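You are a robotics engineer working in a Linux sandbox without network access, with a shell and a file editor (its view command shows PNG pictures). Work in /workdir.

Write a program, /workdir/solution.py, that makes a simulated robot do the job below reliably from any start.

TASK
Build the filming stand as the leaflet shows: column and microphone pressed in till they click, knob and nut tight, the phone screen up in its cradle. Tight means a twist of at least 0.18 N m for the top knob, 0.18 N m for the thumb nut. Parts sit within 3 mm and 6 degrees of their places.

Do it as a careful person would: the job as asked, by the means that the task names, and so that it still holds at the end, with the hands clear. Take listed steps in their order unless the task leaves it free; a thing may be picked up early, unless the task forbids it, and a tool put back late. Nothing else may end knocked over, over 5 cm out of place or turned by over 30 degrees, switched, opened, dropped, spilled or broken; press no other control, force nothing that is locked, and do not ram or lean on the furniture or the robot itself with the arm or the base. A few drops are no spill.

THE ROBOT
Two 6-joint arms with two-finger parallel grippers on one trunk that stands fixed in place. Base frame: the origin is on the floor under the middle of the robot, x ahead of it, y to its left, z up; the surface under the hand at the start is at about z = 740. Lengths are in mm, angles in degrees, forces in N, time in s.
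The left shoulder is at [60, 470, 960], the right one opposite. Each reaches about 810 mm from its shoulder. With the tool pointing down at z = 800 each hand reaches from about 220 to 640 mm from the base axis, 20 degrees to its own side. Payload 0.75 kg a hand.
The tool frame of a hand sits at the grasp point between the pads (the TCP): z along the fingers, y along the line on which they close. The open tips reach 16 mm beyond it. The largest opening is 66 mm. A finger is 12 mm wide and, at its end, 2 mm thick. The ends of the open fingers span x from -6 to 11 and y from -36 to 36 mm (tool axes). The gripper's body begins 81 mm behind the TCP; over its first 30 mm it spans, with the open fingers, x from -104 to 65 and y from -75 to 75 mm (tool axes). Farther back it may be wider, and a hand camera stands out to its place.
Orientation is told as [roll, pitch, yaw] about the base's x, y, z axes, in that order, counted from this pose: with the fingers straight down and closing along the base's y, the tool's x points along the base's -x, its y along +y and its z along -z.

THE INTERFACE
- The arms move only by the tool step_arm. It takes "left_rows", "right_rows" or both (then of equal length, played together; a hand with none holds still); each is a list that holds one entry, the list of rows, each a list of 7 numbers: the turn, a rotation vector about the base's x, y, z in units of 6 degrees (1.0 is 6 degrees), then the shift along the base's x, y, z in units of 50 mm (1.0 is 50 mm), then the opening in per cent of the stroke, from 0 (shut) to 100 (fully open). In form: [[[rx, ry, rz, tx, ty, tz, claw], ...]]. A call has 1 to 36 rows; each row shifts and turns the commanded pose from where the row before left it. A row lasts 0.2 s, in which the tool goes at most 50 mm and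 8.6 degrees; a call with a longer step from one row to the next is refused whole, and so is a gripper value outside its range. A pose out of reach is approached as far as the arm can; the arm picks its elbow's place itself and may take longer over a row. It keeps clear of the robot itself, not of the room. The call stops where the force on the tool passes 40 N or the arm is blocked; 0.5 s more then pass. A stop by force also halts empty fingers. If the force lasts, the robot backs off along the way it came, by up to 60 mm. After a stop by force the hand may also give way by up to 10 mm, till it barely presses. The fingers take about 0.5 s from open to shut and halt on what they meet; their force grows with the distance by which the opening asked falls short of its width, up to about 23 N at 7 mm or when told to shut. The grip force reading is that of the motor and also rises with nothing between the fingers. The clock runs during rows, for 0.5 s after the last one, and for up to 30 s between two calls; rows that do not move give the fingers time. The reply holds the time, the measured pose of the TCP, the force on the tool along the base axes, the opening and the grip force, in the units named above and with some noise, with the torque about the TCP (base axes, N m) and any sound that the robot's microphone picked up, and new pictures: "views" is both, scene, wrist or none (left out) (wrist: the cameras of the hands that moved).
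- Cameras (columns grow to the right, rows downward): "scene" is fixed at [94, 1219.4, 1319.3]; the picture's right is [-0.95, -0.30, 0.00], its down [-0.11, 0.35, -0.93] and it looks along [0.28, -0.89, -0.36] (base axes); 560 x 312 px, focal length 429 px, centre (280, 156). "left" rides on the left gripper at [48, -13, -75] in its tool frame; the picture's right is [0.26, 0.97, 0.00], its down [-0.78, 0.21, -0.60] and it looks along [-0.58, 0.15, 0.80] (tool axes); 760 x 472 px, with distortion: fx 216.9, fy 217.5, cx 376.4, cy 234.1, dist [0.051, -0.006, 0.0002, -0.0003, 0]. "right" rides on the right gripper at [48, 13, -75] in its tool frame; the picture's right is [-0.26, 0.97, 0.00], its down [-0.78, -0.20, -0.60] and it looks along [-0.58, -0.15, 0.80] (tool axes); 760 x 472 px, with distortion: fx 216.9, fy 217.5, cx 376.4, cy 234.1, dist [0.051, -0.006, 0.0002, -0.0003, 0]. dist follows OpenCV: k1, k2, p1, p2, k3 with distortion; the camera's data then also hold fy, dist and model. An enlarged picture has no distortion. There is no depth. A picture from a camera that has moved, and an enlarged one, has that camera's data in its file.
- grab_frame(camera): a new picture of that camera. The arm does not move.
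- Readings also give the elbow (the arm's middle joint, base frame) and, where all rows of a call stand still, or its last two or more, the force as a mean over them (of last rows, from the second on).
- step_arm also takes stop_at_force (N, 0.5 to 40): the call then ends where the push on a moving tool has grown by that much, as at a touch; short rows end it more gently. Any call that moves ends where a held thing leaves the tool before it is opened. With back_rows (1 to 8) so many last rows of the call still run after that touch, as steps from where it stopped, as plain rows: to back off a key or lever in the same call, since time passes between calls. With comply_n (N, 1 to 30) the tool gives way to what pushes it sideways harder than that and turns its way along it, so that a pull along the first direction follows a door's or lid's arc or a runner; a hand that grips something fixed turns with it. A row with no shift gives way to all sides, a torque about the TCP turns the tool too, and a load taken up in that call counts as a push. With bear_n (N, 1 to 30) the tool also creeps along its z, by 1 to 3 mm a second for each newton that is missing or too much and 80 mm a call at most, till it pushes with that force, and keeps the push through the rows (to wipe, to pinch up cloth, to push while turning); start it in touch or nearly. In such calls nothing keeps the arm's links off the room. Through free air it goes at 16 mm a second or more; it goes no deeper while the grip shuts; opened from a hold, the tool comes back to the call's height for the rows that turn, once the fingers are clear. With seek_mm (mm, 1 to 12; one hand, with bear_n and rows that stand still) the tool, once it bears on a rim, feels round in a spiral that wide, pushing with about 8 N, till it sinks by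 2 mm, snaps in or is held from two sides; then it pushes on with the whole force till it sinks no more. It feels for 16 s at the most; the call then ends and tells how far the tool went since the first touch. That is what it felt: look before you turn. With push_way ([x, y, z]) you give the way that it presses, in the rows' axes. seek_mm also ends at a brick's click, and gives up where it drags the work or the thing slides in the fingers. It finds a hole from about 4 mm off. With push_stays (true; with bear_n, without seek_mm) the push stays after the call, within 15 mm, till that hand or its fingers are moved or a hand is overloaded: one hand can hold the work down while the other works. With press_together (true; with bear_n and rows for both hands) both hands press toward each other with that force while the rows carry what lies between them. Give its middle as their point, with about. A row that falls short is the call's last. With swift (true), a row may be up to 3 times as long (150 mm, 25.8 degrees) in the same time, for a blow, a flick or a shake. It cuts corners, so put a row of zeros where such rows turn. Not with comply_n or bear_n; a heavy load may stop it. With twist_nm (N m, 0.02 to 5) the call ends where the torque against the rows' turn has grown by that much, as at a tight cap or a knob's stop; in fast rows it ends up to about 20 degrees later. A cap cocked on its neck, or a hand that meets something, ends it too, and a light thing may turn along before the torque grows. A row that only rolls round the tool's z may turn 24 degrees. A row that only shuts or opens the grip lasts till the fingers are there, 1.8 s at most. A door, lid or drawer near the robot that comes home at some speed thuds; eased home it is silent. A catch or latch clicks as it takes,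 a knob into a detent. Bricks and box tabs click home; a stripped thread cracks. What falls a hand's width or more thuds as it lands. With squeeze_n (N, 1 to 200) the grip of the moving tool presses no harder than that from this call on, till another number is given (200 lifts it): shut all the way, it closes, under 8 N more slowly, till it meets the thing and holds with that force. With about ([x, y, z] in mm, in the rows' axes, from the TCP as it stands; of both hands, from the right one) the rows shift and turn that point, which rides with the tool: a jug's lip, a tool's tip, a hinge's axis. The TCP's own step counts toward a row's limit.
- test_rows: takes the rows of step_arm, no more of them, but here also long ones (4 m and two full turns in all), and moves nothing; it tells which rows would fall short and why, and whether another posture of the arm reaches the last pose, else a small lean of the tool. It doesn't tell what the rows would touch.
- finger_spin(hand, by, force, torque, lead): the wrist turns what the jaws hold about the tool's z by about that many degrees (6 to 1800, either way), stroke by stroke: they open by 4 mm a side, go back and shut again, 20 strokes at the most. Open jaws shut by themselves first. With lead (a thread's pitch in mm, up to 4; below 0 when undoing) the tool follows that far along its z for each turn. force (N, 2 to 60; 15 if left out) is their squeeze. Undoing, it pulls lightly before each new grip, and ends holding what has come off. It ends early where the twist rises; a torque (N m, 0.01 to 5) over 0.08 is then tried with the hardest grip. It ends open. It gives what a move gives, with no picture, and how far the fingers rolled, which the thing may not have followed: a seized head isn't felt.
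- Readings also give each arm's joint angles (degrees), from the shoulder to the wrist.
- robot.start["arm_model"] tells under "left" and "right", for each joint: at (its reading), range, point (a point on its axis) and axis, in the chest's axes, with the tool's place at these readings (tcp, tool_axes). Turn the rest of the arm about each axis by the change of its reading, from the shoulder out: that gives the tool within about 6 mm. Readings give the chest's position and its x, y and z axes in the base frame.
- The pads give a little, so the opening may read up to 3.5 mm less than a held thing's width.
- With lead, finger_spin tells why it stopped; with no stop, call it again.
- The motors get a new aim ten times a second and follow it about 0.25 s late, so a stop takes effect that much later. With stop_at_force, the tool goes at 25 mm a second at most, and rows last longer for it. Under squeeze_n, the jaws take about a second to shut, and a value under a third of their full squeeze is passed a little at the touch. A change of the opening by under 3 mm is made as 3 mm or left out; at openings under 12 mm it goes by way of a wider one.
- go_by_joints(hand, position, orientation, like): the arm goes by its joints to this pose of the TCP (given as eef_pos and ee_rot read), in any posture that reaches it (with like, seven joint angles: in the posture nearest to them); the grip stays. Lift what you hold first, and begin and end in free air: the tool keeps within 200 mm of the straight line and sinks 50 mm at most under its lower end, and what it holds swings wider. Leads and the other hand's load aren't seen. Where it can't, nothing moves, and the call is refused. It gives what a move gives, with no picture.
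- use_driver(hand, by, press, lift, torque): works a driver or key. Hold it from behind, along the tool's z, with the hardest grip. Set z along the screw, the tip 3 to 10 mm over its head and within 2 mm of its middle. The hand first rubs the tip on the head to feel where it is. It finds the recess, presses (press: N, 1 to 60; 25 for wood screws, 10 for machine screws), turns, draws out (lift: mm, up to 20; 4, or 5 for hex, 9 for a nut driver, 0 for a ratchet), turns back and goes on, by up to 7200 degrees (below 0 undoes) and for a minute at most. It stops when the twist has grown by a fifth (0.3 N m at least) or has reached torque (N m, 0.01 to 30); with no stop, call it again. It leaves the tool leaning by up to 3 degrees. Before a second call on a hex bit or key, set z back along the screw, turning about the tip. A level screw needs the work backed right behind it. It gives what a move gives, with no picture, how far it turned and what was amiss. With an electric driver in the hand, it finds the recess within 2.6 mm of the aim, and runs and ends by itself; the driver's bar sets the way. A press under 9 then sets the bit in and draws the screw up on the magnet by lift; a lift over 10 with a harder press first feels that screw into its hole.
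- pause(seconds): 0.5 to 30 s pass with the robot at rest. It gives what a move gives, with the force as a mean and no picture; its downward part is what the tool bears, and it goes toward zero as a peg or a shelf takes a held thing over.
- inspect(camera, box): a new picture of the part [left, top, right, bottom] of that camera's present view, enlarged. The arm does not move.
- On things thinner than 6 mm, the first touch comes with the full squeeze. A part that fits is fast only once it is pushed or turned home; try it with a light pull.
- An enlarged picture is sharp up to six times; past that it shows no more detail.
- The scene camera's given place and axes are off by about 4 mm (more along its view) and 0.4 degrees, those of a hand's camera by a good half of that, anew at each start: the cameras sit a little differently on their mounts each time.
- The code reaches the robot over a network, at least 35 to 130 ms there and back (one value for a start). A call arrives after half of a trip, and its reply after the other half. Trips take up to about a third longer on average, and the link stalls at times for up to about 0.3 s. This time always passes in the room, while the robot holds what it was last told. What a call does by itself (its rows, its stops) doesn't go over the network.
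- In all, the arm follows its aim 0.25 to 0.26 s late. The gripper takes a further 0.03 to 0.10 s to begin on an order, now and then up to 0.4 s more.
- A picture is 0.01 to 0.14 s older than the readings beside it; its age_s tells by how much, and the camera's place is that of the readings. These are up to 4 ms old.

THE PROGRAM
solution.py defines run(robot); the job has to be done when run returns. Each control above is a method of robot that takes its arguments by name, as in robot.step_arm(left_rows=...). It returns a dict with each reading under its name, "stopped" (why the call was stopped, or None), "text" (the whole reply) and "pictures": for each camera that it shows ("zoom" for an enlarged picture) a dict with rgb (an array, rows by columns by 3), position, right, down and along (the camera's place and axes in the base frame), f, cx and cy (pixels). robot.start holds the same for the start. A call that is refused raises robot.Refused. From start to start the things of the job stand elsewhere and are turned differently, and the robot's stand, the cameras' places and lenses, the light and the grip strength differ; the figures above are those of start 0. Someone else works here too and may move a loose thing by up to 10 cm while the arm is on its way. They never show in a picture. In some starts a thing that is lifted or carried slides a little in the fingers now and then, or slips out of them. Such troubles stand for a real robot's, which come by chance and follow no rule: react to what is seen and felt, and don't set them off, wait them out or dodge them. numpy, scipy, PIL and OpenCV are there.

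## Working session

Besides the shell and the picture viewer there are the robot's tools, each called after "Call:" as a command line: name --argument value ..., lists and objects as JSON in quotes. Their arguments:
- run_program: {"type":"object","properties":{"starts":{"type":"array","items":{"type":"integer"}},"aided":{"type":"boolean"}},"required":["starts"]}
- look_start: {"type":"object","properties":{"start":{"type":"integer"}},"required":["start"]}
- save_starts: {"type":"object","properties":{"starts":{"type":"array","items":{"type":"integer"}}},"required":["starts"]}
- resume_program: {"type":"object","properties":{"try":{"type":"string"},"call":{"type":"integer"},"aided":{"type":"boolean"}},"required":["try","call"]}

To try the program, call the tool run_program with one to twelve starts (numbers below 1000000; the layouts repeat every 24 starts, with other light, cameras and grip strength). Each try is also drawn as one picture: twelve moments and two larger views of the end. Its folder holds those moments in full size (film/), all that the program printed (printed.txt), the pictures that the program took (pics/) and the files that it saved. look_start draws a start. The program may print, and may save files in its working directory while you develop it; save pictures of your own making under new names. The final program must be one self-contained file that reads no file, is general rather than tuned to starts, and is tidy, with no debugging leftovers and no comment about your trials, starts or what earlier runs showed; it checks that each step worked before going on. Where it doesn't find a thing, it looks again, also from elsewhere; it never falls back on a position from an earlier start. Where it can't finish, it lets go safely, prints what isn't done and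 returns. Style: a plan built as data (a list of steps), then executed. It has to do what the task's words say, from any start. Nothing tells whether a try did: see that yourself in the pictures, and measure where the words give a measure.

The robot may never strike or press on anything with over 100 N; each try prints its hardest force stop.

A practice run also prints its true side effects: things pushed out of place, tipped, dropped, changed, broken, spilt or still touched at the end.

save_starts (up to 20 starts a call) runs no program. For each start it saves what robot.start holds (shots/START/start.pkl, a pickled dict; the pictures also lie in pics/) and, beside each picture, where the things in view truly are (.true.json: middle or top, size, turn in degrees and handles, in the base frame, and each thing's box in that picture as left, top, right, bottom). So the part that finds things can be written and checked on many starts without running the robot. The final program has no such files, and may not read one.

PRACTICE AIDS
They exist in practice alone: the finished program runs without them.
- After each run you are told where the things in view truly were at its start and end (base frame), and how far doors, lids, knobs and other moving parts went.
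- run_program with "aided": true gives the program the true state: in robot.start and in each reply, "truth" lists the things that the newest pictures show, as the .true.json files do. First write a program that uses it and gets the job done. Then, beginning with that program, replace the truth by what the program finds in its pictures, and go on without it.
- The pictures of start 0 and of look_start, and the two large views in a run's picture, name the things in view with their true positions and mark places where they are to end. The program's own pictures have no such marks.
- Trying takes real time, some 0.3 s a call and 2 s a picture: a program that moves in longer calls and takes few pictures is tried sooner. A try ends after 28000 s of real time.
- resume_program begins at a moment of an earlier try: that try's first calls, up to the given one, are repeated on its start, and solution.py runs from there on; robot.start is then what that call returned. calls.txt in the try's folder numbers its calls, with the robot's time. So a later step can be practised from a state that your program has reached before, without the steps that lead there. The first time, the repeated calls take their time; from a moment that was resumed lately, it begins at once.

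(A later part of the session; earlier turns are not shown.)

```bash
cd /workdir && cat src/g_room.py src/i_grasp.py
```

```text
# ---------------------------------------------------------------------------
# The room: what stands where, and ways through it
# ---------------------------------------------------------------------------
BACK_OFF, LIFT = 45.0, 40.0


def cheapest(costs, surcharge, slack=0.0, most=None):
    """The index of the least cost plus surcharge(index), which is dear to reckon; None if all are infinite.

    One that is within slack of the least will do, and so will the best of the most likely ones."""
    least, choice = np.inf, None
    for i in np.argsort(costs)[:most]:
        if not costs[i] + slack < least:
            break
        total = costs[i] + surcharge(i)
        if total < least:
            least, choice = total, i
    return choice


def crowding(room, least, ample, price):
    """The cost of so little room: nothing where it is ample, the price at the least, infinite below that."""
    return np.where(room >= least, price * ((ample - np.minimum(room, ample)) / (ample - least)) ** 2, np.inf)


def strain(q):
    """The cost of a posture: infinite out of reach, and rising near the joints' limits."""
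    room = np.minimum(q - JOINT_LOW, JOINT_HIGH - q) / (10, 10, 14, 40, 16, 25)
    return np.where(leeway(q) > 0, 20 * (np.maximum(1 - room, 0) ** 2).sum(-1), np.inf)


def travel_length(a, b):
    """About how many millimetres the hand's parts go from one posture to another."""
    return np.linalg.norm((a - b) * (8, 8, 7, 4, 4, 3), axis=-1)


class Room:
    # Ways out of a tight place: so far up, toward the shoulder and back along the tool
    LIFTS = ((0, 0, 0), (40, 0, 0), (10, 0, 50), (90, 20, 0), (70, 20, 70), (160, 60, 0), (140, 40, 90), (250, 130, 0),
             (320, 240, 0))

    def __init__(self, arms):
        self.arms = arms
        self.table, self.wall = Body("table", TABLE_SHAPE), Body("wall", WALL_SHAPE)
        self.stand = Body("stand", STAND_SHAPE)
        self.things, self.built, self.shunned = [Body("unseen", UNSEEN_SHAPE)], [], []

    def locate_stand(self):
        right, left = sorted(self.arms, key=lambda arm: -arm.sign)
        across = left.root[:3, 3] - right.root[:3, 3]
        T = spin(2, np.degrees(np.arctan2(-across[0], across[1])))
        self.stand.T = shifted(T, right.root[:3, 3] - apply(T, right.shoulder[:3, 3]))

    @property
    def standing(self):
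        return [body for body in self.things if all(body is not arm.held for arm in self.arms)]

    def obstacles(self, but=None):
        return [self.table, self.wall, self.stand] + [body for body in self.standing if body is not but]

    def loose(self, kind):
        return [body for body in self.things if body.name == kind and body not in self.built]

    def seat(self, step):
        """A step's host, and the pose in which its part is to sit."""
        host = next(body for body in self.built if body.name == step.host)
        return host, host.world @ pose(step.seat)

    def lift_for(self, part, least=LIFT):
        """How far a part has to rise to be free of what it sits in or on."""
        lifts = least + np.arange(0, 200, 10)
        free = clearance([(part.shape, shifted(part.world, np.outer(lifts, Z)))], self.obstacles(part), 7) > 6
        return lifts[free.argmax()]

    def raised(self, arm, q, height, pull, back):
        """The posture with the tool drawn back, higher and nearer to the shoulder, or nearer still if it must be."""
        T = arm.frames(q)[-1] @ pose(-back * Z)
        inward = unit((arm.root[:3, 3] - T[:3, 3]) * (1, 1, 0))
        options = arm.joints(shifted(T, height * Z + np.outer(pull + np.arange(0, 300, 10), inward)))
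        options = options[options[:, 2] > min(q[2], JOINT_LOW[2] + 6) - 1]
        if height == 0 or not len(options):
            return q
        lifted = np.clip(options[0], JOINT_LOW, JOINT_HIGH)
        if np.abs(lifted - q)[[3, 5]].max() > 60:
            lifted[3:] = q[3:]
        return lifted

    def room_for(self, arm, q, opening, cap=30):
        return clearance(arm.movers(q, opening, arm.load), self.obstacles() + arm.other.bodies, cap)

    def way_out(self, arm, q, opening):
        """Postures from q on, in which the tool edges away from the mat's middle and from all that is near."""
        steps, path, best = 20 * unit(np.array(list(np.ndindex(3, 3, 3))) - 1), [q], -np.inf
        while len(path) < 10 and self.room_for(arm, path[-1], opening, 45)[0] < 45:
            tools = shifted(arm.frames(path[-1])[-1], steps)
            options = arm.joints(tools)
            merits = self.room_for(arm, np.nan_to_num(options), opening, 45) + 0.3 * np.hypot(*tools[:, :2, 3].T)
            merits[leeway(options) < min(leeway(q), 0) - 1] = -np.inf
            if merits.max() <= best:
                break
            best = merits.max()
            path.append(options[merits.argmax()])
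        return path

    def route(self, arm, goal, opening):
        """A way from the arm's posture to the goal, lifted at either end as far as need be; the fingers change to
        the opening on its middle leg. Returns its postures, and the opening and the room in each."""
        ends = ((arm.q, arm.width), (goal, opening))
        least = min(8, *(self.room_for(arm, *end)[0] for end in ends)) - 1.5

        @cache
        def leg(a, b, *openings):
            path = np.linspace(a, b, int(travel_length(np.array(a), b) / 22) + 2)
            room = np.min([self.room_for(arm, path, each) for each in set(openings)], 0)
            return path, np.full(len(path), openings[-1]), room

        def legs(out, into):
            stations = [tuple(q) for q in out + into]
            openings = [arm.width] * len(out) + [opening] * len(into)
            return map(leg, stations, stations[1:], openings, openings[1:])

        def danger(i):
            total = 0
            for _, _, room in legs(*routes[i]):
                if room.min() < least:
                    return np.inf
                total += 0.25 * ((30 - room[1:]) ** 2).sum()
            return total

        for tight in (False, True):
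            first, last = (self.way_out(arm, *end) if tight else [end[0]] for end in ends)
            lifted = [[self.raised(arm, way[-1], *lift) for lift in self.LIFTS] for way in (first, last)]
            routes = [([*first, a], [b, *last[::-1]]) for a in lifted[0] for b in lifted[1]]
            choice = cheapest([travel_length(np.diff(a + b, axis=0), 0).sum() for a, b in routes], danger)
            if choice is not None:
                return map(np.concatenate, zip(*legs(*routes[choice])))
        raise Blocked(f"there is no free way for the {arm.side} arm")

    def travel(self, arm, goal, opening=Arm.STROKE):
        """Takes the arm to a posture: swiftly where there is room, slowly near things and at both ends."""
        if leeway(goal) < -4:
            raise Blocked(f"the {arm.side} arm can't reach that far")
        arm.trim = np.eye(4)
        path, openings, room = self.route(arm, goal, arm.width if arm.held else opening)
        lengths = travel_length(path[1:], path[:-1])
        gone = np.concatenate([[0], np.cumsum(lengths)])
        pace = np.minimum(np.interp(room, (8, 30), (16, 55)), 16 + 0.4 * np.minimum(gone, gone[-1] - gone))
        rows = paced(np.column_stack([path, openings]), lengths / np.minimum(pace[1:], pace[:-1]))
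        arm.follow(rows[:, :6], openings=None if arm.held else rows[:, 6])

    def vantage(self, arm, points, hiders, keep_off=(), across=None, ranges=(170, 230, 300, 380)):
        """A posture in which the arm's camera sees the points well, from across that direction if one is given.

        keep_off: shapes with their poses, which the arm must leave room for."""
        middle, mount = points.mean(0), arm.camera.T
        turns = aimed(*np.meshgrid(np.arange(0, 360, 15), np.arange(-15, 76, 15))).reshape(-1, 4, 4)
        turns = np.vstack([turns, turns @ spin(2, 180)])
        marks = [apply(mount, unit((0, -rise, 1)) * distance) for rise in (0.3, 0.65) for distance in ranges]
        q = np.vstack([arm.q] + [arm.joints(shifted(turns, middle - apply(turns, mark))) for mark in marks])
        q = q[leeway(q) > 0]
        cameras = arm.frames(q)[-1] @ mount
        sights, local = middle - cameras[:, :3, 3], apply(inv(cameras), middle)
        distances, slant = np.linalg.norm(sights, axis=1), unit(sights)
        costs = strain(q) + np.abs(distances - ranges[0]) / 7 + np.minimum(travel_length(q, arm.q) / 50, 12)
        costs += np.where(unit(local) @ unit((0, -0.45, 1)) > 0.93, 0, np.inf) + 10 * (np.abs(q - arm.q).max(1) > 0)
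        if across is None:
            costs += 80 * (1 + slant[:, 2])
        else:
            costs += 50 * (unit(slant[:, :2]) @ across[:2]) ** 2 + 60 * (slant[:, 2] + 0.55) ** 2
        obstacles = self.obstacles() + arm.other.bodies
        others = [Body("", shape, T) for shape, poses in keep_off for T in poses]

        def surcharge(i):
            unseen = hidden_from(cameras[i, :3, 3], points, hiders + arm.other.bodies).mean()
            movers = arm.movers(q[i], Arm.STROKE)
            cost = 150 * unseen + crowding(clearance(movers, obstacles, 35), 15, 35, 30)[0]
            return cost + crowding(clearance(movers, others, 50), 25, 50, 30)[0] if np.isfinite(cost) else cost

        i = cheapest(costs, surcharge, 8, 500)
        return None if i is None else q[i]
# ---------------------------------------------------------------------------
# Choosing how to hold a part
# ---------------------------------------------------------------------------
# Where a part may be pinched: the point, the line of closing, the part's width there, and a cost
BITES = {
    "column": [((0, 0, z), X, 20.1, abs(z - 95) / 3) for z in (78, 95, 112)],
    "microphone": [((0, 0, 56), X, 22.6, 0), ((0, 0, 32), X, 13.7, 6)],
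    "short spacer": [((0, 0, z), X, 29.6, abs(z - 30) / 3) for z in (18, 30, 43)],
    "long spacer": [((0, 0, z), X, 29.6, abs(z - 38) / 4) for z in (22, 38, 52, 64)],
    "yoke": [((0, y, 9), X, 34, abs(y) / 2.5) for y in (0, -20, 20, -40, 40, -58, 58)]
    + [((-25, y, 9), Y, 41.8, 90) for y in (-96, 96)],
    "boom": [((x, 0, 9), Y, 31.6, abs(x + 5) / 2.5) for x in (-60, -40, -20, 0, 20)],
    "washer": [((0, 0, z), X, 30, 5 * (z - 6.5)) for z in (6.5, 7.5, 8.5)],
    "weight": [((0, 0, z), X, 42, 4 * (z - 7)) for z in (7, 9, 11)],
    "knob": [((0, 0, z), X, 31.4, 3 * (z - 11)) for z in (11, 14)],
    "nut": [((0, 0, z), X, 25.5, 3 * (z - 10)) for z in (10, 13)],
    "lamp": [((0, 0, 38.5), X, 34, 0)],
    "cradle": [((0, y, z), X, 57.4, abs(y) / 2 + 4 * (z - 6)) for y in (0, -14, 14) for z in (6, 8)],
    "phone": [((0, y, z), X, 55.2, abs(y) / 2 + 4 * (z - 6.5)) for y in (0, -14, 14) for z in (6.5, 8.5)],
}
# Where a built part may be pressed down (at a width of 0: with the tips of the shut fingers), and the tool's leans
LEANS = np.union1d(np.arange(-175, 180, 10), [0])
PRESSES = {
    "column": ([((0, 0, 46), X, 20.1, 0)] + [((0, 0, 204), axis, 7.7, 40) for axis in circle(1, 0, n=24)[:6]],
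               LEANS[LEANS >= 0]),
    "microphone": ([((0, 6, 85), X, 0, 0)], np.arange(60, 81, 5)),
    "base": ([((x, y, 22), axis, 0, np.hypot(x + 15, y) / 6) for x in (-58, -22) for y in (-55, -20, 20, 55)
              for axis in circle(1, 0, n=18)], np.arange(15, 76, 15)),
}
# Where on a built part another may be set down for a while, and how large that may be
LEDGES = {
    "base": ([(x, y, 11.7) for x in (-58, -30, 0) for y in (-55, -25, 0, 25, 55)], 130),
    "yoke": ([(0, y, 15.6) for y in (-96, -55, 55, 96)], 25),
    "boom": ([(x, 0, 15.6) for x in (-48,)], 25),
}
HAND_HULL = np.vstack([palm_shape(1).hull, palm_shape(-1).hull, finger_shape(1).hull, finger_shape(-1).hull])


def lowest_of_hand(tools):
    return (tools[..., 2, :3] @ HAND_HULL.T).min(-1) + tools[..., 2, 3]


class Grasps:
    """Grasps of a kind of part: the tool's poses in the part's frame, in all its symmetries, the widths and costs."""

    def __init__(self, kind, poses, widths, costs):
        self.turned = spin(2, np.arange(0, 360, KINDS[kind][1] or 10)) @ poses[:, None]
        self.widths, self.costs = np.array(widths), np.array(costs)


@cache
def grasps_of(kind, pressing=False):
    leans = {0: np.arange(0, 180, 5), 90: np.arange(0, 180, 10)}.get(KINDS[kind][1], LEANS)
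    bites, leans = PRESSES[kind] if pressing else (BITES[kind], leans)
    tools = (spin(1, -leans)[:, None] @ DOWN @ spin(2, [0, 180])).reshape(-1, 4, 4) @ pose(-PINCH)
    poses = np.vstack([pose(point) @ spin(2, np.degrees(np.arctan2(*axis[:2]))) @ tools for point, axis, _, _ in bites])
    widths, costs = (np.repeat([bite[i] for bite in bites], len(tools)) for i in (2, 3))
    part = [Body(kind, SHAPES[kind], pose(z * Z)) for z in (-2, 2)]
    fingers = [(finger_shape(s), poses @ shifted(np.eye(4), np.outer(widths / 2 * s, Y))) for s in (-1, 1)]
    free = (clearance([(palm_shape(s), poses) for s in (-1, 1)], part, 3) > 0) & (clearance(fingers, part, 1) > -0.8)
    return Grasps(kind, poses[free], widths[free], costs[free])


@dataclass(eq=False)
class Hold:
    """One way of holding a part at one place: the tool's pose in the part's frame, and how it comes and goes."""
    arm: Arm
    part: Body
    grasp: np.ndarray
    width: float
    opening: float
    way: np.ndarray
    postures: np.ndarray
    drop: float
    cost: float


class Holds:
    """The ways in which an arm can hold a part at a pose, carry it so high from there, and let go of it.

    drop: how far over the pose the part is let go; twist: how far the hand must be able to turn it there;
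    keep_off: more bodies to keep clear of; margin: more room for all that reaches as high as the part."""

    def __init__(self, room, arm, part, P, height, drop=0.0, twist=0.0, grasps=None, keep_off=(), margin=0.0):
        self.arm, self.grasps, self.drop, self.known = arm, grasps or grasps_of(part.name), drop, {}
        self.part, self.obstacles = Body(part.name, part.shape, P), room.obstacles(part) + list(keep_off)
        self.firm = [b for b in self.obstacles if b is room.table or b in room.built or b.name.endswith("rest")]
        self.margin, level = margin, P[2, 3] + 5 if margin else np.inf
        self.firm = [body for body in self.firm if apply(body.world, body.shape.hull)[:, 2].max() < level]
        self.tools = shifted(P, drop * Z) @ self.grasps.turned
        moves = [pose(Z * rise) for rise in np.linspace(0, height - drop, int((height - drop) / 30) + 2)]
        self.turns = int(np.ceil(twist / 9))
        moves = list(P @ spin(2, np.linspace(-twist, 0, self.turns, endpoint=False)) @ inv(P)) + moves
        self.q = arm.joints(np.array(moves)[:, None, None] @ self.tools)
        smooth = np.abs(np.diff(self.q, axis=0)).max((0, 3)) < 45
        above = lowest_of_hand(self.tools) > ground_at(P[:3, 3]) - 7
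        self.bounds = np.where(smooth & above, strain(self.q).max(0) + 20 * (drop > 0), np.inf)
        for failed in room.shunned:
            alike = self.tools[..., :3, 2] @ (failed.part.T @ failed.grasp)[:3, 2] > 0.93
            self.bounds += 40 * alike * (failed.arm is arm)

    def danger(self, q, opening):
        """The cost of what the arm comes near in these postures. Fingers may all but touch what is firm."""
        palm, *fingers, forearm = self.arm.movers(q, opening)
        loose = [body for body in self.obstacles if body not in self.firm]
        room = np.minimum(clearance([palm, forearm], self.obstacles, 18), clearance(fingers, loose, 18)) - self.margin
        return crowding(room, 1, 12, 60) + crowding(clearance(fingers, self.firm, 4), 0.6, 4, 15 + 6 * self.margin)

    def best(self, g):
        """The best hold with this grasp, or None."""
        if g not in self.known:
            holds, costs = {}, self.bounds[g].copy()
            able = np.isfinite(costs)
            if able.any():
                costs[able] += self.danger(self.q[0, g, able], self.grasps.widths[g])

            def surcharge(s):
                holds[s] = self.hold(g, s)
                return holds[s].cost - costs[s] if holds[s] else np.inf

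            self.known[g] = holds.get(cheapest(costs, surcharge, 12))
        return self.known[g]

    def hold(self, g, s):
        arm, tool, width, q = self.arm, self.tools[g, s], self.grasps.widths[g], self.q[:, g, s]
        cost = self.bounds[g, s] + self.danger(q, width).max()
        back, up = -tool[:3, 2], Z - tool[:3, 1] * tool[2, 1]
        ways = ((unit(up + back), 0), (unit(up), 1), (back, 2)) if np.isfinite(cost) else ()
        options = [(way, min(width + spare, Arm.STROKE), price + extra)
                   for way, price in ways for spare, extra in ((20, 0), (10, 10))]
        paths = [arm.joints(shifted(tool, np.outer((0, 7, 15, 28, BACK_OFF), way))) for way, _, _ in options]
        bounds, dangers = [option[2] + strain(path).max() / 2 for option, path in zip(options, paths)], {}

        def surcharge(i):
            path, opening = np.vstack([q[:self.turns], paths[i]]), options[i][1]
            room = clearance(arm.movers(path, opening), [self.part], 12)
            dangers[i] = np.inf if room.min() < 1 else self.danger(path, opening).max() + 2 * (12 - room[-1])
            return dangers[i]

        i = cheapest(bounds, surcharge, 12)
        if i is None:
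            return None
        return Hold(arm, self.part, self.grasps.turned[g, s], width, options[i][1], options[i][0],
                    np.vstack([q, paths[i]]), self.drop, cost + bounds[i] + dangers[i])

    @cached_property
    def costs(self):
        """For each grasp, the cost of its best hold."""
        holds = [self.best(g) for g in range(len(self.bounds))]
        return self.grasps.costs + [hold.cost if hold else np.inf for hold in holds]


class Held:
    """The one way in which an arm holds what it has in its hand."""

    def __init__(self, arm):
        self.arm, self.bounds, self.costs = arm, np.zeros((1, 1)), np.zeros(1)
        self.grasps = Grasps(arm.held.name, inv(arm.held.T)[None], [arm.width + 0.8], [0])

    def best(self, _):
        return Hold(self.arm, self.arm.held, inv(self.arm.held.T), self.arm.width, 0, Z, self.arm.q[None], 0, 0)


def best_carry(*places):
    """The cost of the cheapest grasp that holds at all of these places, and its holds."""
    grasps = places[0].grasps
    bounds = grasps.costs + sum(place.bounds.min(1) for place in places)

    def total(g):
        if any(place.best(g) is None for place in places):
            return np.inf
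        return grasps.costs[g] + sum(place.best(g).cost for place in places)

    g = cheapest(bounds, lambda g: total(g) - bounds[g], 25)
    return (np.inf, None) if g is None else (total(g), [place.best(g) for place in places])


def spots_for(room, part):
    """Poses in which the part could be set down for a while, and for each whether it lies on a ledge."""
    shape, (_, period, rests) = part.shape, KINDS[part.name]
    rest = resting(part.name, rests[0])
    yaws = np.arange(0, period, 15) if period and rests[0] == (0, 0) else np.arange(0, 360, 360 if rests[0] == (0, 0) else 20)
    grid = np.stack(np.meshgrid(np.arange(-150, 121, 30), np.arange(-600, 601, 40), [0]), -1).reshape(-1, 3)
    beyond = (np.abs(grid[:, :2]) - MAT_HALF).max(1)
    places = list(grid[beyond < -max(14, shape.radius / 3)])
    places += list(grid[(beyond > shape.radius + 5) & (grid[:, 0] > shape.radius - 190)] + Z * TABLE_LEVEL)
    on_ground = len(places)
    for body in room.built:
        points, most = LEDGES.get(body.name, ([], 0))
        places += [apply(body.world, point) for point in points if shape.radius < most]
    spots = shifted(spin(2, yaws) @ rest, np.array(places)[:, None])
    ledge = np.repeat(np.arange(len(places)) >= on_ground, len(yaws))
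    spots = spots.reshape(-1, 4, 4)
    free = clearance([(shape, shifted(spots, 14 * Z))], room.obstacles(part), 13) > 12
    return spots[free], ledge[free]


def best_detour(part, picks, seats, now, then):
    """The cost of the cheapest way to a seat with a new grip at a spot between, and the holds of its first leg.

    now and then: the room as it is, and as it will be for the second leg."""
    spots, ledge = spots_for(then, part)
    free = clearance([(part.shape, shifted(spots, 14 * Z))], now.obstacles(part), 13) > 12
    spots, ledge = spots[free & (~ledge | (now is then))], ledge[free & (~ledge | (now is then))]
    rest = resting(part.name, KINDS[part.name][2][0])

    def bounds(holds):
        result = np.full(len(spots), np.inf)
        for g in np.flatnonzero(np.isfinite(holds.costs)):
            turned = holds.grasps.turned[g, ::1 + holds.grasps.turned.shape[1] // 13]
            for chosen, tools in ((ledge, turned), (~ledge, turned[lowest_of_hand(rest @ turned) > 0])):
                if chosen.any() and len(tools):
                    costs = holds.costs[g] + strain(holds.arm.joints(spots[chosen, None] @ tools)).min(1)
                    result[chosen] = np.minimum(result[chosen], costs)
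        return result

    first, second = (np.array([bounds(holds) for holds in ends] or [0 * ledge]) for ends in (picks, seats))
    neighbours = [body for body in {*now.obstacles(part), *then.obstacles(part)} if body.name not in ("table", "base")]
    room = clearance([(part.shape, spots)], neighbours, 70)
    extra = np.where(ledge, 30, 0.4 * (70 - room)) + np.linalg.norm(spots[:, :3, 3] - part.place, axis=1) / 40
    costs, legs = first.min(0) + second.min(0) + extra, {}

    def surcharge(i):
        total = extra[i]
        for ends, bound, room in ((seats, second, then), (picks, first, now))[not seats:]:
            end = ends[bound[:, i].argmin()]
            cost, legs[i] = best_carry(end, Holds(room, end.arm, part, spots[i], LIFT, grasps=end.grasps))
            total += cost
            if legs[i] is None:
                break
        legs[i] = total, legs[i]
        return total - costs[i]

    i = cheapest(costs, surcharge, 70, 150)
    return (np.inf, None) if i is None else legs[i]
```

```bash
cd /workdir && cat src/j_scout.py src/k_fitting.py src/d_kin.py
```

```text
# ---------------------------------------------------------------------------
# Looking
# ---------------------------------------------------------------------------
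PARKED = np.array([-8.0, -20.0, 105.0, 0.0, 90.0, 0.0])
# Where the right hand looks over its half of the table from: x, y, azimuth and tilt (the left one's are mirrored),
# and how these change from one round of looking to the next
LOOKOUTS = [(-120, -260, 0, 12), (-20, -400, 75, 15), (30, -300, 140, 0), (-40, -140, -70, 5), (-150, -150, 35, 25)]
DETOURS = [(0, 0, 0, 0), (30, -90, -35, 5), (-50, 70, 40, 10)]
HAND_DOUBT, SEAT_DOUBT = (1.5, 1.5, 1.5, 0.25, 0.25, 0.25), (0.3, 0.3, 0.5, 0.4, 0.4, 0.8)
BASE_DOUBT, GRIP_DOUBT = (1.5, 1.5, 0.1, 0.03, 0.03, 0.6), (2, 0.6, 2, 1.5, 3, 1.5)
GOOD_FIT, FAIR_FIT = 0.68, 0.52


class Scout:
    """Keeps the room's picture of the world true."""

    def __init__(self, robot, room):
        self.robot, self.room, self.seats = robot, room, {}

    def park(self, arm):
        if np.abs(arm.q - PARKED).max() > 3:
            self.room.travel(arm, PARKED)

    def shoot(self, arm):
        whole = arm.picture()
        return Shot(arm, [whole, arm.picture(whole.ground(np.array([(190, 10), (570, 250)])))])

    def sweep(self, arm, detour):
        """Shots of the arm's half of the table from all its lookouts."""
        shots = []
        for x, y, azimuth, tilt in np.add(LOOKOUTS, detour):
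            T = shifted(aimed(azimuth * arm.sign, tilt), (x, y * arm.sign, 280))
            inward = unit((arm.root[:3, 3] - T[:3, 3]) * (1, 1, 0))
            q = arm.joints(shifted(T, np.outer(np.arange(0, 300, 10), inward)))
            q[:, 4:] = q[:, 4:].clip(JOINT_LOW[4:] + 5, JOINT_HIGH[4:] - 5)
            movers = arm.movers(np.nan_to_num(q), Arm.STROKE, arm.load)
            room = clearance(movers, self.room.obstacles() + arm.other.bodies, 30)
            costs = strain(q) + np.arange(len(q)) + crowding(room, 15, 30, 5)
            if np.isfinite(costs.min()):
                with suppress(Trouble):
                    self.room.travel(arm, q[costs.argmin()])
                    shots.append(self.shoot(arm))
        self.park(arm)
        return shots

    def survey(self):
        """Finds the mat, calibrates the arms on it and finds the things."""
        room, mat = self.room, mat_in(self.robot.start["pictures"]["scene"])
        for arm in room.arms:
            arm.sync()
        if mat is None:
            raise Trouble("the mat is nowhere to be seen")
        for arm in room.arms:
            arm.told_root = inv(mat) @ arm.shoulder
            arm.calibrate()
        room.locate_stand()
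        shots = []
        for arm in room.arms:
            for detour in DETOURS:
                own = self.sweep(arm, detour)
                if calibrate_on_mat(arm, own) >= 3:
                    break
            else:
                raise Trouble(f"the {arm.side} camera doesn't show the mat clearly")
            shots += own
        room.locate_stand()
        self.take_stock(shots)

    def take_stock(self, shots=()):
        """Finds the base and all loose things afresh, looking from elsewhere as long as one is missing."""
        room, shots = self.room, list(shots)
        for detour in DETOURS:
            if any(detour) or not shots:
                shots += [shot for arm in room.arms for shot in self.sweep(arm, detour)]
            if not self.seek(shots):
                break
        if not room.built:
            raise Trouble("the base is nowhere to be seen")

    def seek(self, shots):
        """Finds the things in these shots; returns how many are missing."""
        room, missing = self.room, 0
        search = Search(shots, [])
        things = [Body("leaflet", SHAPES["leaflet"], search.leaflet())]
        base = search.find("base", [body.T for body in room.built[:1]])
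        if base is None:
            return len(KINDS)
        room.built = room.built or [base]
        room.built[0].T = pose(base.place * (1, 1, 0), spin(2, yaw_of(base.T)))
        things += room.built
        search, held = Search(shots, things), [arm.held for arm in room.arms if arm.held]
        for kind in KINDS:
            wanted = max(1, sum(step.part == kind and step.action == "fit" for step in PLAN))
            for _ in range(wanted - sum(body.name == kind for body in things + held)):
                body = search.find(kind, [body.world for body in room.loose(kind) if body not in held])
                things += [body] * bool(body)
                missing += not body
        room.things = things + held
        return missing

    def match(self, views, part, doubt, starts):
        """Fits a part to the views from each of these poses, the likeliest first; returns whether it was found."""
        before, rated = part.T, []
        for part.T in starts:
            score = fit(views, [part], {part: doubt}, self.room.things, (5, 3, 1.5, 1))[part]
            rated.append((merit_of(score) - 0.07 * bool(rated), part.T))
            if rated[-1][0] > GOOD_FIT:
                break
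        merit, T = max(rated, key=lambda entry: entry[0])
        part.T = T if merit > FAIR_FIT else before
        return merit > FAIR_FIT

    def look_at(self, arm, part):
        """Measures a standing part afresh; returns whether it is still about where it was."""
        view = arm.picture(apply(part.world, part.shape.hull * 1.15))
        starts = [part.T, *shifted(part.T, circle(7, 0, n=6))]
        return self.match([view], part, (3, 3, 1, 1, 1, 3), starts)

    def look_at_load(self, arm):
        """Measures how a part lies in the fingers, where it may have slid or swung; returns whether it was found."""
        part = arm.held
        view = arm.picture(apply(part.world, part.shape.hull * 1.15))
        slides = [(0, 0, 0), *(circle(7, 0, n=6)[:, [0, 2, 1]]), *(circle(14, 0, n=8)[:, [0, 2, 1]])]
        slips = [(slide, 0) for slide in slides] + [(0, angle * side) for angle in range(10, 91, 10) for side in (-1, 1)]
        starts = [pose(PINCH + slide, spin(1, angle)) @ pose(-PINCH) @ part.T for slide, angle in slips]
        return self.match([view], part, GRIP_DOUBT, starts)

    def study(self, arms, host, mouth, span, radii=(3, 1.5, 0.8)):
        """Measures, by the cameras of these arms, how the built and the held parts lie around the mouth."""
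        room, base = self.room, self.room.built[0]
        held = [arm.held for arm in arms if arm.held]
        points = mouth + span * np.vstack([circle(1, -0.5, n=8), circle(1, 1, n=8)])
        views = [arm.picture(points) for arm in arms] + [arm.picture() for arm in arms if len(arms) == 1]
        near = [body for body in room.built
                if body.shape.distance(apply(inv(body.world), mouth[None]), 200)[0] < 2 * span]
        free = {base: BASE_DOUBT, **{arm.hand: HAND_DOUBT for arm in arms}, **{part: GRIP_DOUBT for part in held}}
        free.update({body: SEAT_DOUBT for body in host.chain() + near if body is not base})
        scores = fit(views, held + near, free, room.things, radii, self.seats)
        for arm in arms:
            arm.keep_trim()
        return {body: merit_of(score) for body, score in scores.items()}

    def gauge(self, step, part, arms):
        """Measures how a part that was let go lies to its seat, first by these arms' cameras, then from elsewhere.

        Returns the step from the seat to the part, or None if the part isn't there."""
        room, seat = self.room, pose(step.seat)
        for arm in [None] * bool(arms) + room.arms:
            if arm:
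                hiders = [body for body in room.standing if body is not part]
                shown = apply(part.world, part.shape.skin[part.shape.skin[:, 2] > part.shape.middle[2]])
                q, arms = room.vantage(arm, shown[thinned(len(shown), 30)], hiders), [arm]
                if q is None:
                    continue
                room.travel(arm, q)
            part.T = self.seats[part]
            merits = self.study(arms, part, apply(part.world, part.shape.middle), step.span, (5, 3, 1.5, 0.8))
            if merits[part] > GOOD_FIT:
                return gap(seat, part.T)
            heights = np.arange(0, step.clear + 4, 4)
            points = apply(part.parent.world @ shifted(seat, np.outer(heights, Z)), part.shape.hull).reshape(-1, 3)
            starts = [part.T, *shifted(seat, np.outer(heights, Z))]
            if self.match([arm.picture(points) for arm in arms], part, (2, 2, 3, 4, 4, 4), starts):
                return gap(seat, part.T)
        return None
# ---------------------------------------------------------------------------
# Bringing a held part into its seat
# ---------------------------------------------------------------------------
class Fitting:
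    """A held part over its seat. Heights count from the seat; offsets and leans are in the host's axes."""

    def __init__(self, scout, step, host, hold):
        self.scout, self.step, self.host, self.hold = scout, step, host, hold
        self.arm, self.part, self.watchers = hold.arm, hold.arm.held, [hold.arm]
        self.seat = pose(step.seat)

    def tool_at(self, height, offset=0 * Z, lean=0 * Z):
        return self.host.world @ nudged(self.seat, np.append(height * Z + offset, lean)) @ inv(self.part.T)

    @property
    def miss(self):
        return gap(self.seat, inv(self.host.world) @ self.part.world)

    @property
    def height(self):
        return self.miss[2]

    @property
    def mouth(self):
        return apply(self.host.world @ self.seat, (self.step.gate + self.step.clear) / 2 * Z)

    def post_watcher(self):
        """Brings the other arm's camera to where it sees the seat from the side."""
        room, arm, hold = self.scout.room, self.arm, self.hold
        points = self.mouth + np.vstack([circle(self.step.span / 3, z, n=6) for z in (2, 12)])
        sight = unit(self.mouth - (self.tool_at(self.step.clear + 5) @ arm.camera.T)[:3, 3])
        q = room.vantage(arm.other, points, [body for body in room.standing if body is not self.host],
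                         arm.movers(hold.postures, hold.opening), sight)
        if q is not None:
            with suppress(Blocked):
                if np.abs(q - arm.other.q).max() > 0.5:
                    room.travel(arm.other, q)
                self.watchers = room.arms

    def check(self, radii=(3, 1.5, 0.8)):
        """Measures the part and the stand afresh; both must show."""
        merits = self.scout.study(self.watchers, self.host, self.mouth, self.step.span, radii)
        if min(merits.pop(self.part), max(merits.values())) < FAIR_FIT:
            raise Trouble(f"the {self.step.part} doesn't show clearly over its seat")

    def move(self, *stations):
        """Goes in touch through these stations (height, offset, lean), a millimetre or two a row."""
        tools = [self.arm.hand.T] + [self.tool_at(*station) for station in stations]
        self.arm.trace(np.vstack([between(a, b, 4) for a, b in zip(tools, tools[1:])]), 2, free=False)

    def bearings(self):
        """The ways in which the part may lean, the easiest first."""
        room, step = self.scout.room, self.step
        ways = spin(2, step.bearings)[:, :3, 0]
        q = self.arm.joints(np.array([self.tool_at(step.gate, 0 * Z, LEAN * np.cross(Z, way)) for way in ways]))
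        space = clearance(self.arm.movers(np.nan_to_num(q), self.arm.width), room.obstacles(), 10)
        costs = np.minimum(strain(q), 30) + crowding(space, 0, 10, 20) + np.where(leeway(q) > -2, 0, np.inf)
        return [ways[i] for i in np.argsort(costs) if np.isfinite(costs[i])]

    def drop_in(self, offset):
        gate = self.step.gate
        self.arm.settle(self.tool_at(gate + 1.5 + 2.2 * (self.step.clear > gate), offset), 0.8, 3)
        self.move((gate - 6, offset))

    def lean_in(self, way):
        """Leans the part so that its low side dips past the rim, draws that side to the wall and rights the part."""
        gate, girth, lean = self.step.gate, self.step.girth, LEAN * np.cross(Z, way)
        draw, dip = np.sign(girth) * way, abs(girth) * np.radians(LEAN)
        slack = np.clip(abs(girth) / 3, 1.1, 2.5)
        self.arm.settle(self.tool_at(gate + dip + 1.5, -slack * draw, lean), 0.9, 3)
        self.move((gate - 3, -slack * draw, lean))
        note("dipped", self.miss, gate)
        self.move((gate - 3, 3 * draw, lean))
        note("drawn", self.miss)
        self.move((gate - 4, 2.5 * draw), (gate - 7, 0 * Z))

    def enter(self):
        step, arm = self.step, self.arm
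        ways = self.bearings()
        for attempt in range(10):
            if attempt:
                arm.glide(self.tool_at(step.gate + 6), 4, free=False)
                self.check()
            if ways and (attempt % 3 != 0 if step.chamfered else attempt % 3 != 2):
                way = ways.pop(0)
                ways.append(way)
                arm.glide(self.tool_at(step.gate + 8, 0 * Z, LEAN * np.cross(Z, way)), 4)
                self.lean_in(way)
            else:
                way = None
                self.drop_in(0.25 * np.sqrt(attempt) * spin(2, 137.5 * attempt)[:3, 0])
            note("enter", attempt, way, "sank", step.gate - self.height, self.miss)
            if self.height < step.gate - 2.2:
                return
        raise Trouble(f"the {step.part} doesn't go in")

    def slide(self):
        """Lowers the part to where it is let go, rocking it where it sticks."""
        end, stride, stalls = self.hold.drop + self.step.proud, 6.0, 0
        while self.height > end + 1 and stalls <= self.step.rocks:
            start = self.height
            level = max(start - stride, end - 3)
            if stride < 6:
                ways = spin(2, 90 * np.arange(4))[:, :3, 0]
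                self.move(*[(level, 0.7 * way, (0.6 + stalls / 5) * np.cross(Z, way)) for way in ways], (level,))
            else:
                self.arm.glide(self.tool_at(level), 5, free=False)
            note("slide", stride, level, self.miss)
            stuck = start - self.height < (start - level) / 2
            stride, stalls = (5.0, stalls + 1) if stuck else (min(2 * stride, 18), stalls)

    def run(self):
        """Returns how far over its seat the part will stay when it is let go."""
        step, arm = self.step, self.arm
        self.post_watcher()
        self.check((5, 3, 1.5, 0.8))
        arm.glide(self.tool_at(step.clear + 6), 5)
        self.check()
        if step.clear > step.gate:
            arm.glide(self.tool_at(step.gate + 6), 5)
        self.enter()
        self.slide()
        height = max(self.height, 0)
        if step.twist:
            arm.stroke(self.host.world @ self.seat, self.tool_at(height - 1), step.twist, self.hold.opening)
        return min(height, step.proud)
# ---------------------------------------------------------------------------
# Kinematics of one arm, from its shoulder: waist, shoulder, elbow, forearm roll, wrist pitch, wrist roll
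# ---------------------------------------------------------------------------
UPPER_ARM, FOREARM, HAND = np.array([60.0, 0.0, 300.0]), 300.0, 199.7
JOINT_AXES, JOINT_OFFSETS = (2, 1, 1, 0, 1, 0), (0 * X, 0 * X, UPPER_ARM, 0 * X, FOREARM * X, 0 * X)
TOOL = pose(HAND * X, spin(1, 90))
JOINT_LOW = np.array([-120, -80, 26, -160, 14, -167])
JOINT_HIGH = np.array([120, 66, 168, 160, 108, 167])


def frames(q):
    """The frames of the six joints, then that of the tool, for one posture or many."""
    angles = np.asarray(q, float) - (0, 0, 90, 0, 0, 0)
    T, result = np.eye(4), []
    for i, (axis, offset) in enumerate(zip(JOINT_AXES, JOINT_OFFSETS)):
        T = T @ shifted(spin(axis, angles[..., i]), offset)
        result.append(T)
    return result + [T @ TOOL]


def tool_pose(q):
    return frames(q)[-1]


def jacobian(q):
    """The tool's step (mm, degrees) for a degree of each joint."""
    *joints, tool = frames(q)
    axes = np.array([T[:3, axis] for T, axis in zip(joints, JOINT_AXES)])
    levers = tool[:3, 3] - np.array([T[:3, 3] for T in joints])
    return np.vstack([np.radians(np.cross(axes, levers)).T, axes.T])


def weighing(q):
    """The torque (N m) on each joint from a newton that hangs at the elbow, at the wrist and at the tool."""
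    chain = frames(q)
    return np.stack([np.stack([(np.cross(Z, chain[k][..., :3, 3] - T[..., :3, 3]) * T[..., :3, axis]).sum(-1) * (j < k)
                               for k in (2, 4, 6)], -1) for j, (T, axis) in enumerate(zip(chain, JOINT_AXES))], -2) / 1000


def joints_for(T):
    """Joint angles that put the tool at T (NaN out of reach), elbow up and wrist bent forward."""
    wrist = T[..., :3, 3] - HAND * T[..., :3, 2]
    upper, span = norm(UPPER_ARM), np.linalg.norm(wrist, axis=-1)
    span = np.where((span > 60) & (span < upper + FOREARM), span, np.nan)
    rise = np.arcsin(wrist[..., 2] / span)
    lean = 90 - np.degrees(rise + np.arccos((upper ** 2 + span ** 2 - FOREARM ** 2) / (2 * upper * span)))
    droop = np.degrees(np.arccos((FOREARM ** 2 + span ** 2 - upper ** 2) / (2 * FOREARM * span)) - rise)
    waist = np.degrees(np.arctan2(wrist[..., 1], wrist[..., 0]))
    shoulder = lean - np.degrees(np.arctan2(UPPER_ARM[0], UPPER_ARM[2]))
    W = spin(1, -droop) @ spin(2, -waist) @ T @ spin(1, -90)
    roll, pitch, twirl = np.degrees([np.arctan2(W[..., 1, 0], -W[..., 2, 0]), np.arccos(W[..., 0, 0].clip(-1, 1)),
                                     np.arctan2(W[..., 0, 1], W[..., 0, 2])])
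    return np.stack([waist, shoulder, droop + 90 - shoulder, roll, pitch, twirl], -1)


def paced(path, rows):
    """The postures, a row each, along a path whose pieces are to take so many rows."""
    clock = np.concatenate([[0], np.cumsum(np.nan_to_num(rows) + 1e-4)])
    ticks = np.linspace(0, clock[-1], int(clock[-1]) + 2)[1:]
    return np.stack([np.interp(ticks, clock, joint) for joint in path.T], 1)


def leeway(q):
    """How many degrees the joints keep from their limits (below 0 beyond them or out of reach)."""
    return np.nan_to_num(np.minimum(q - JOINT_LOW, JOINT_HIGH - q).min(-1), nan=-99.0)
```

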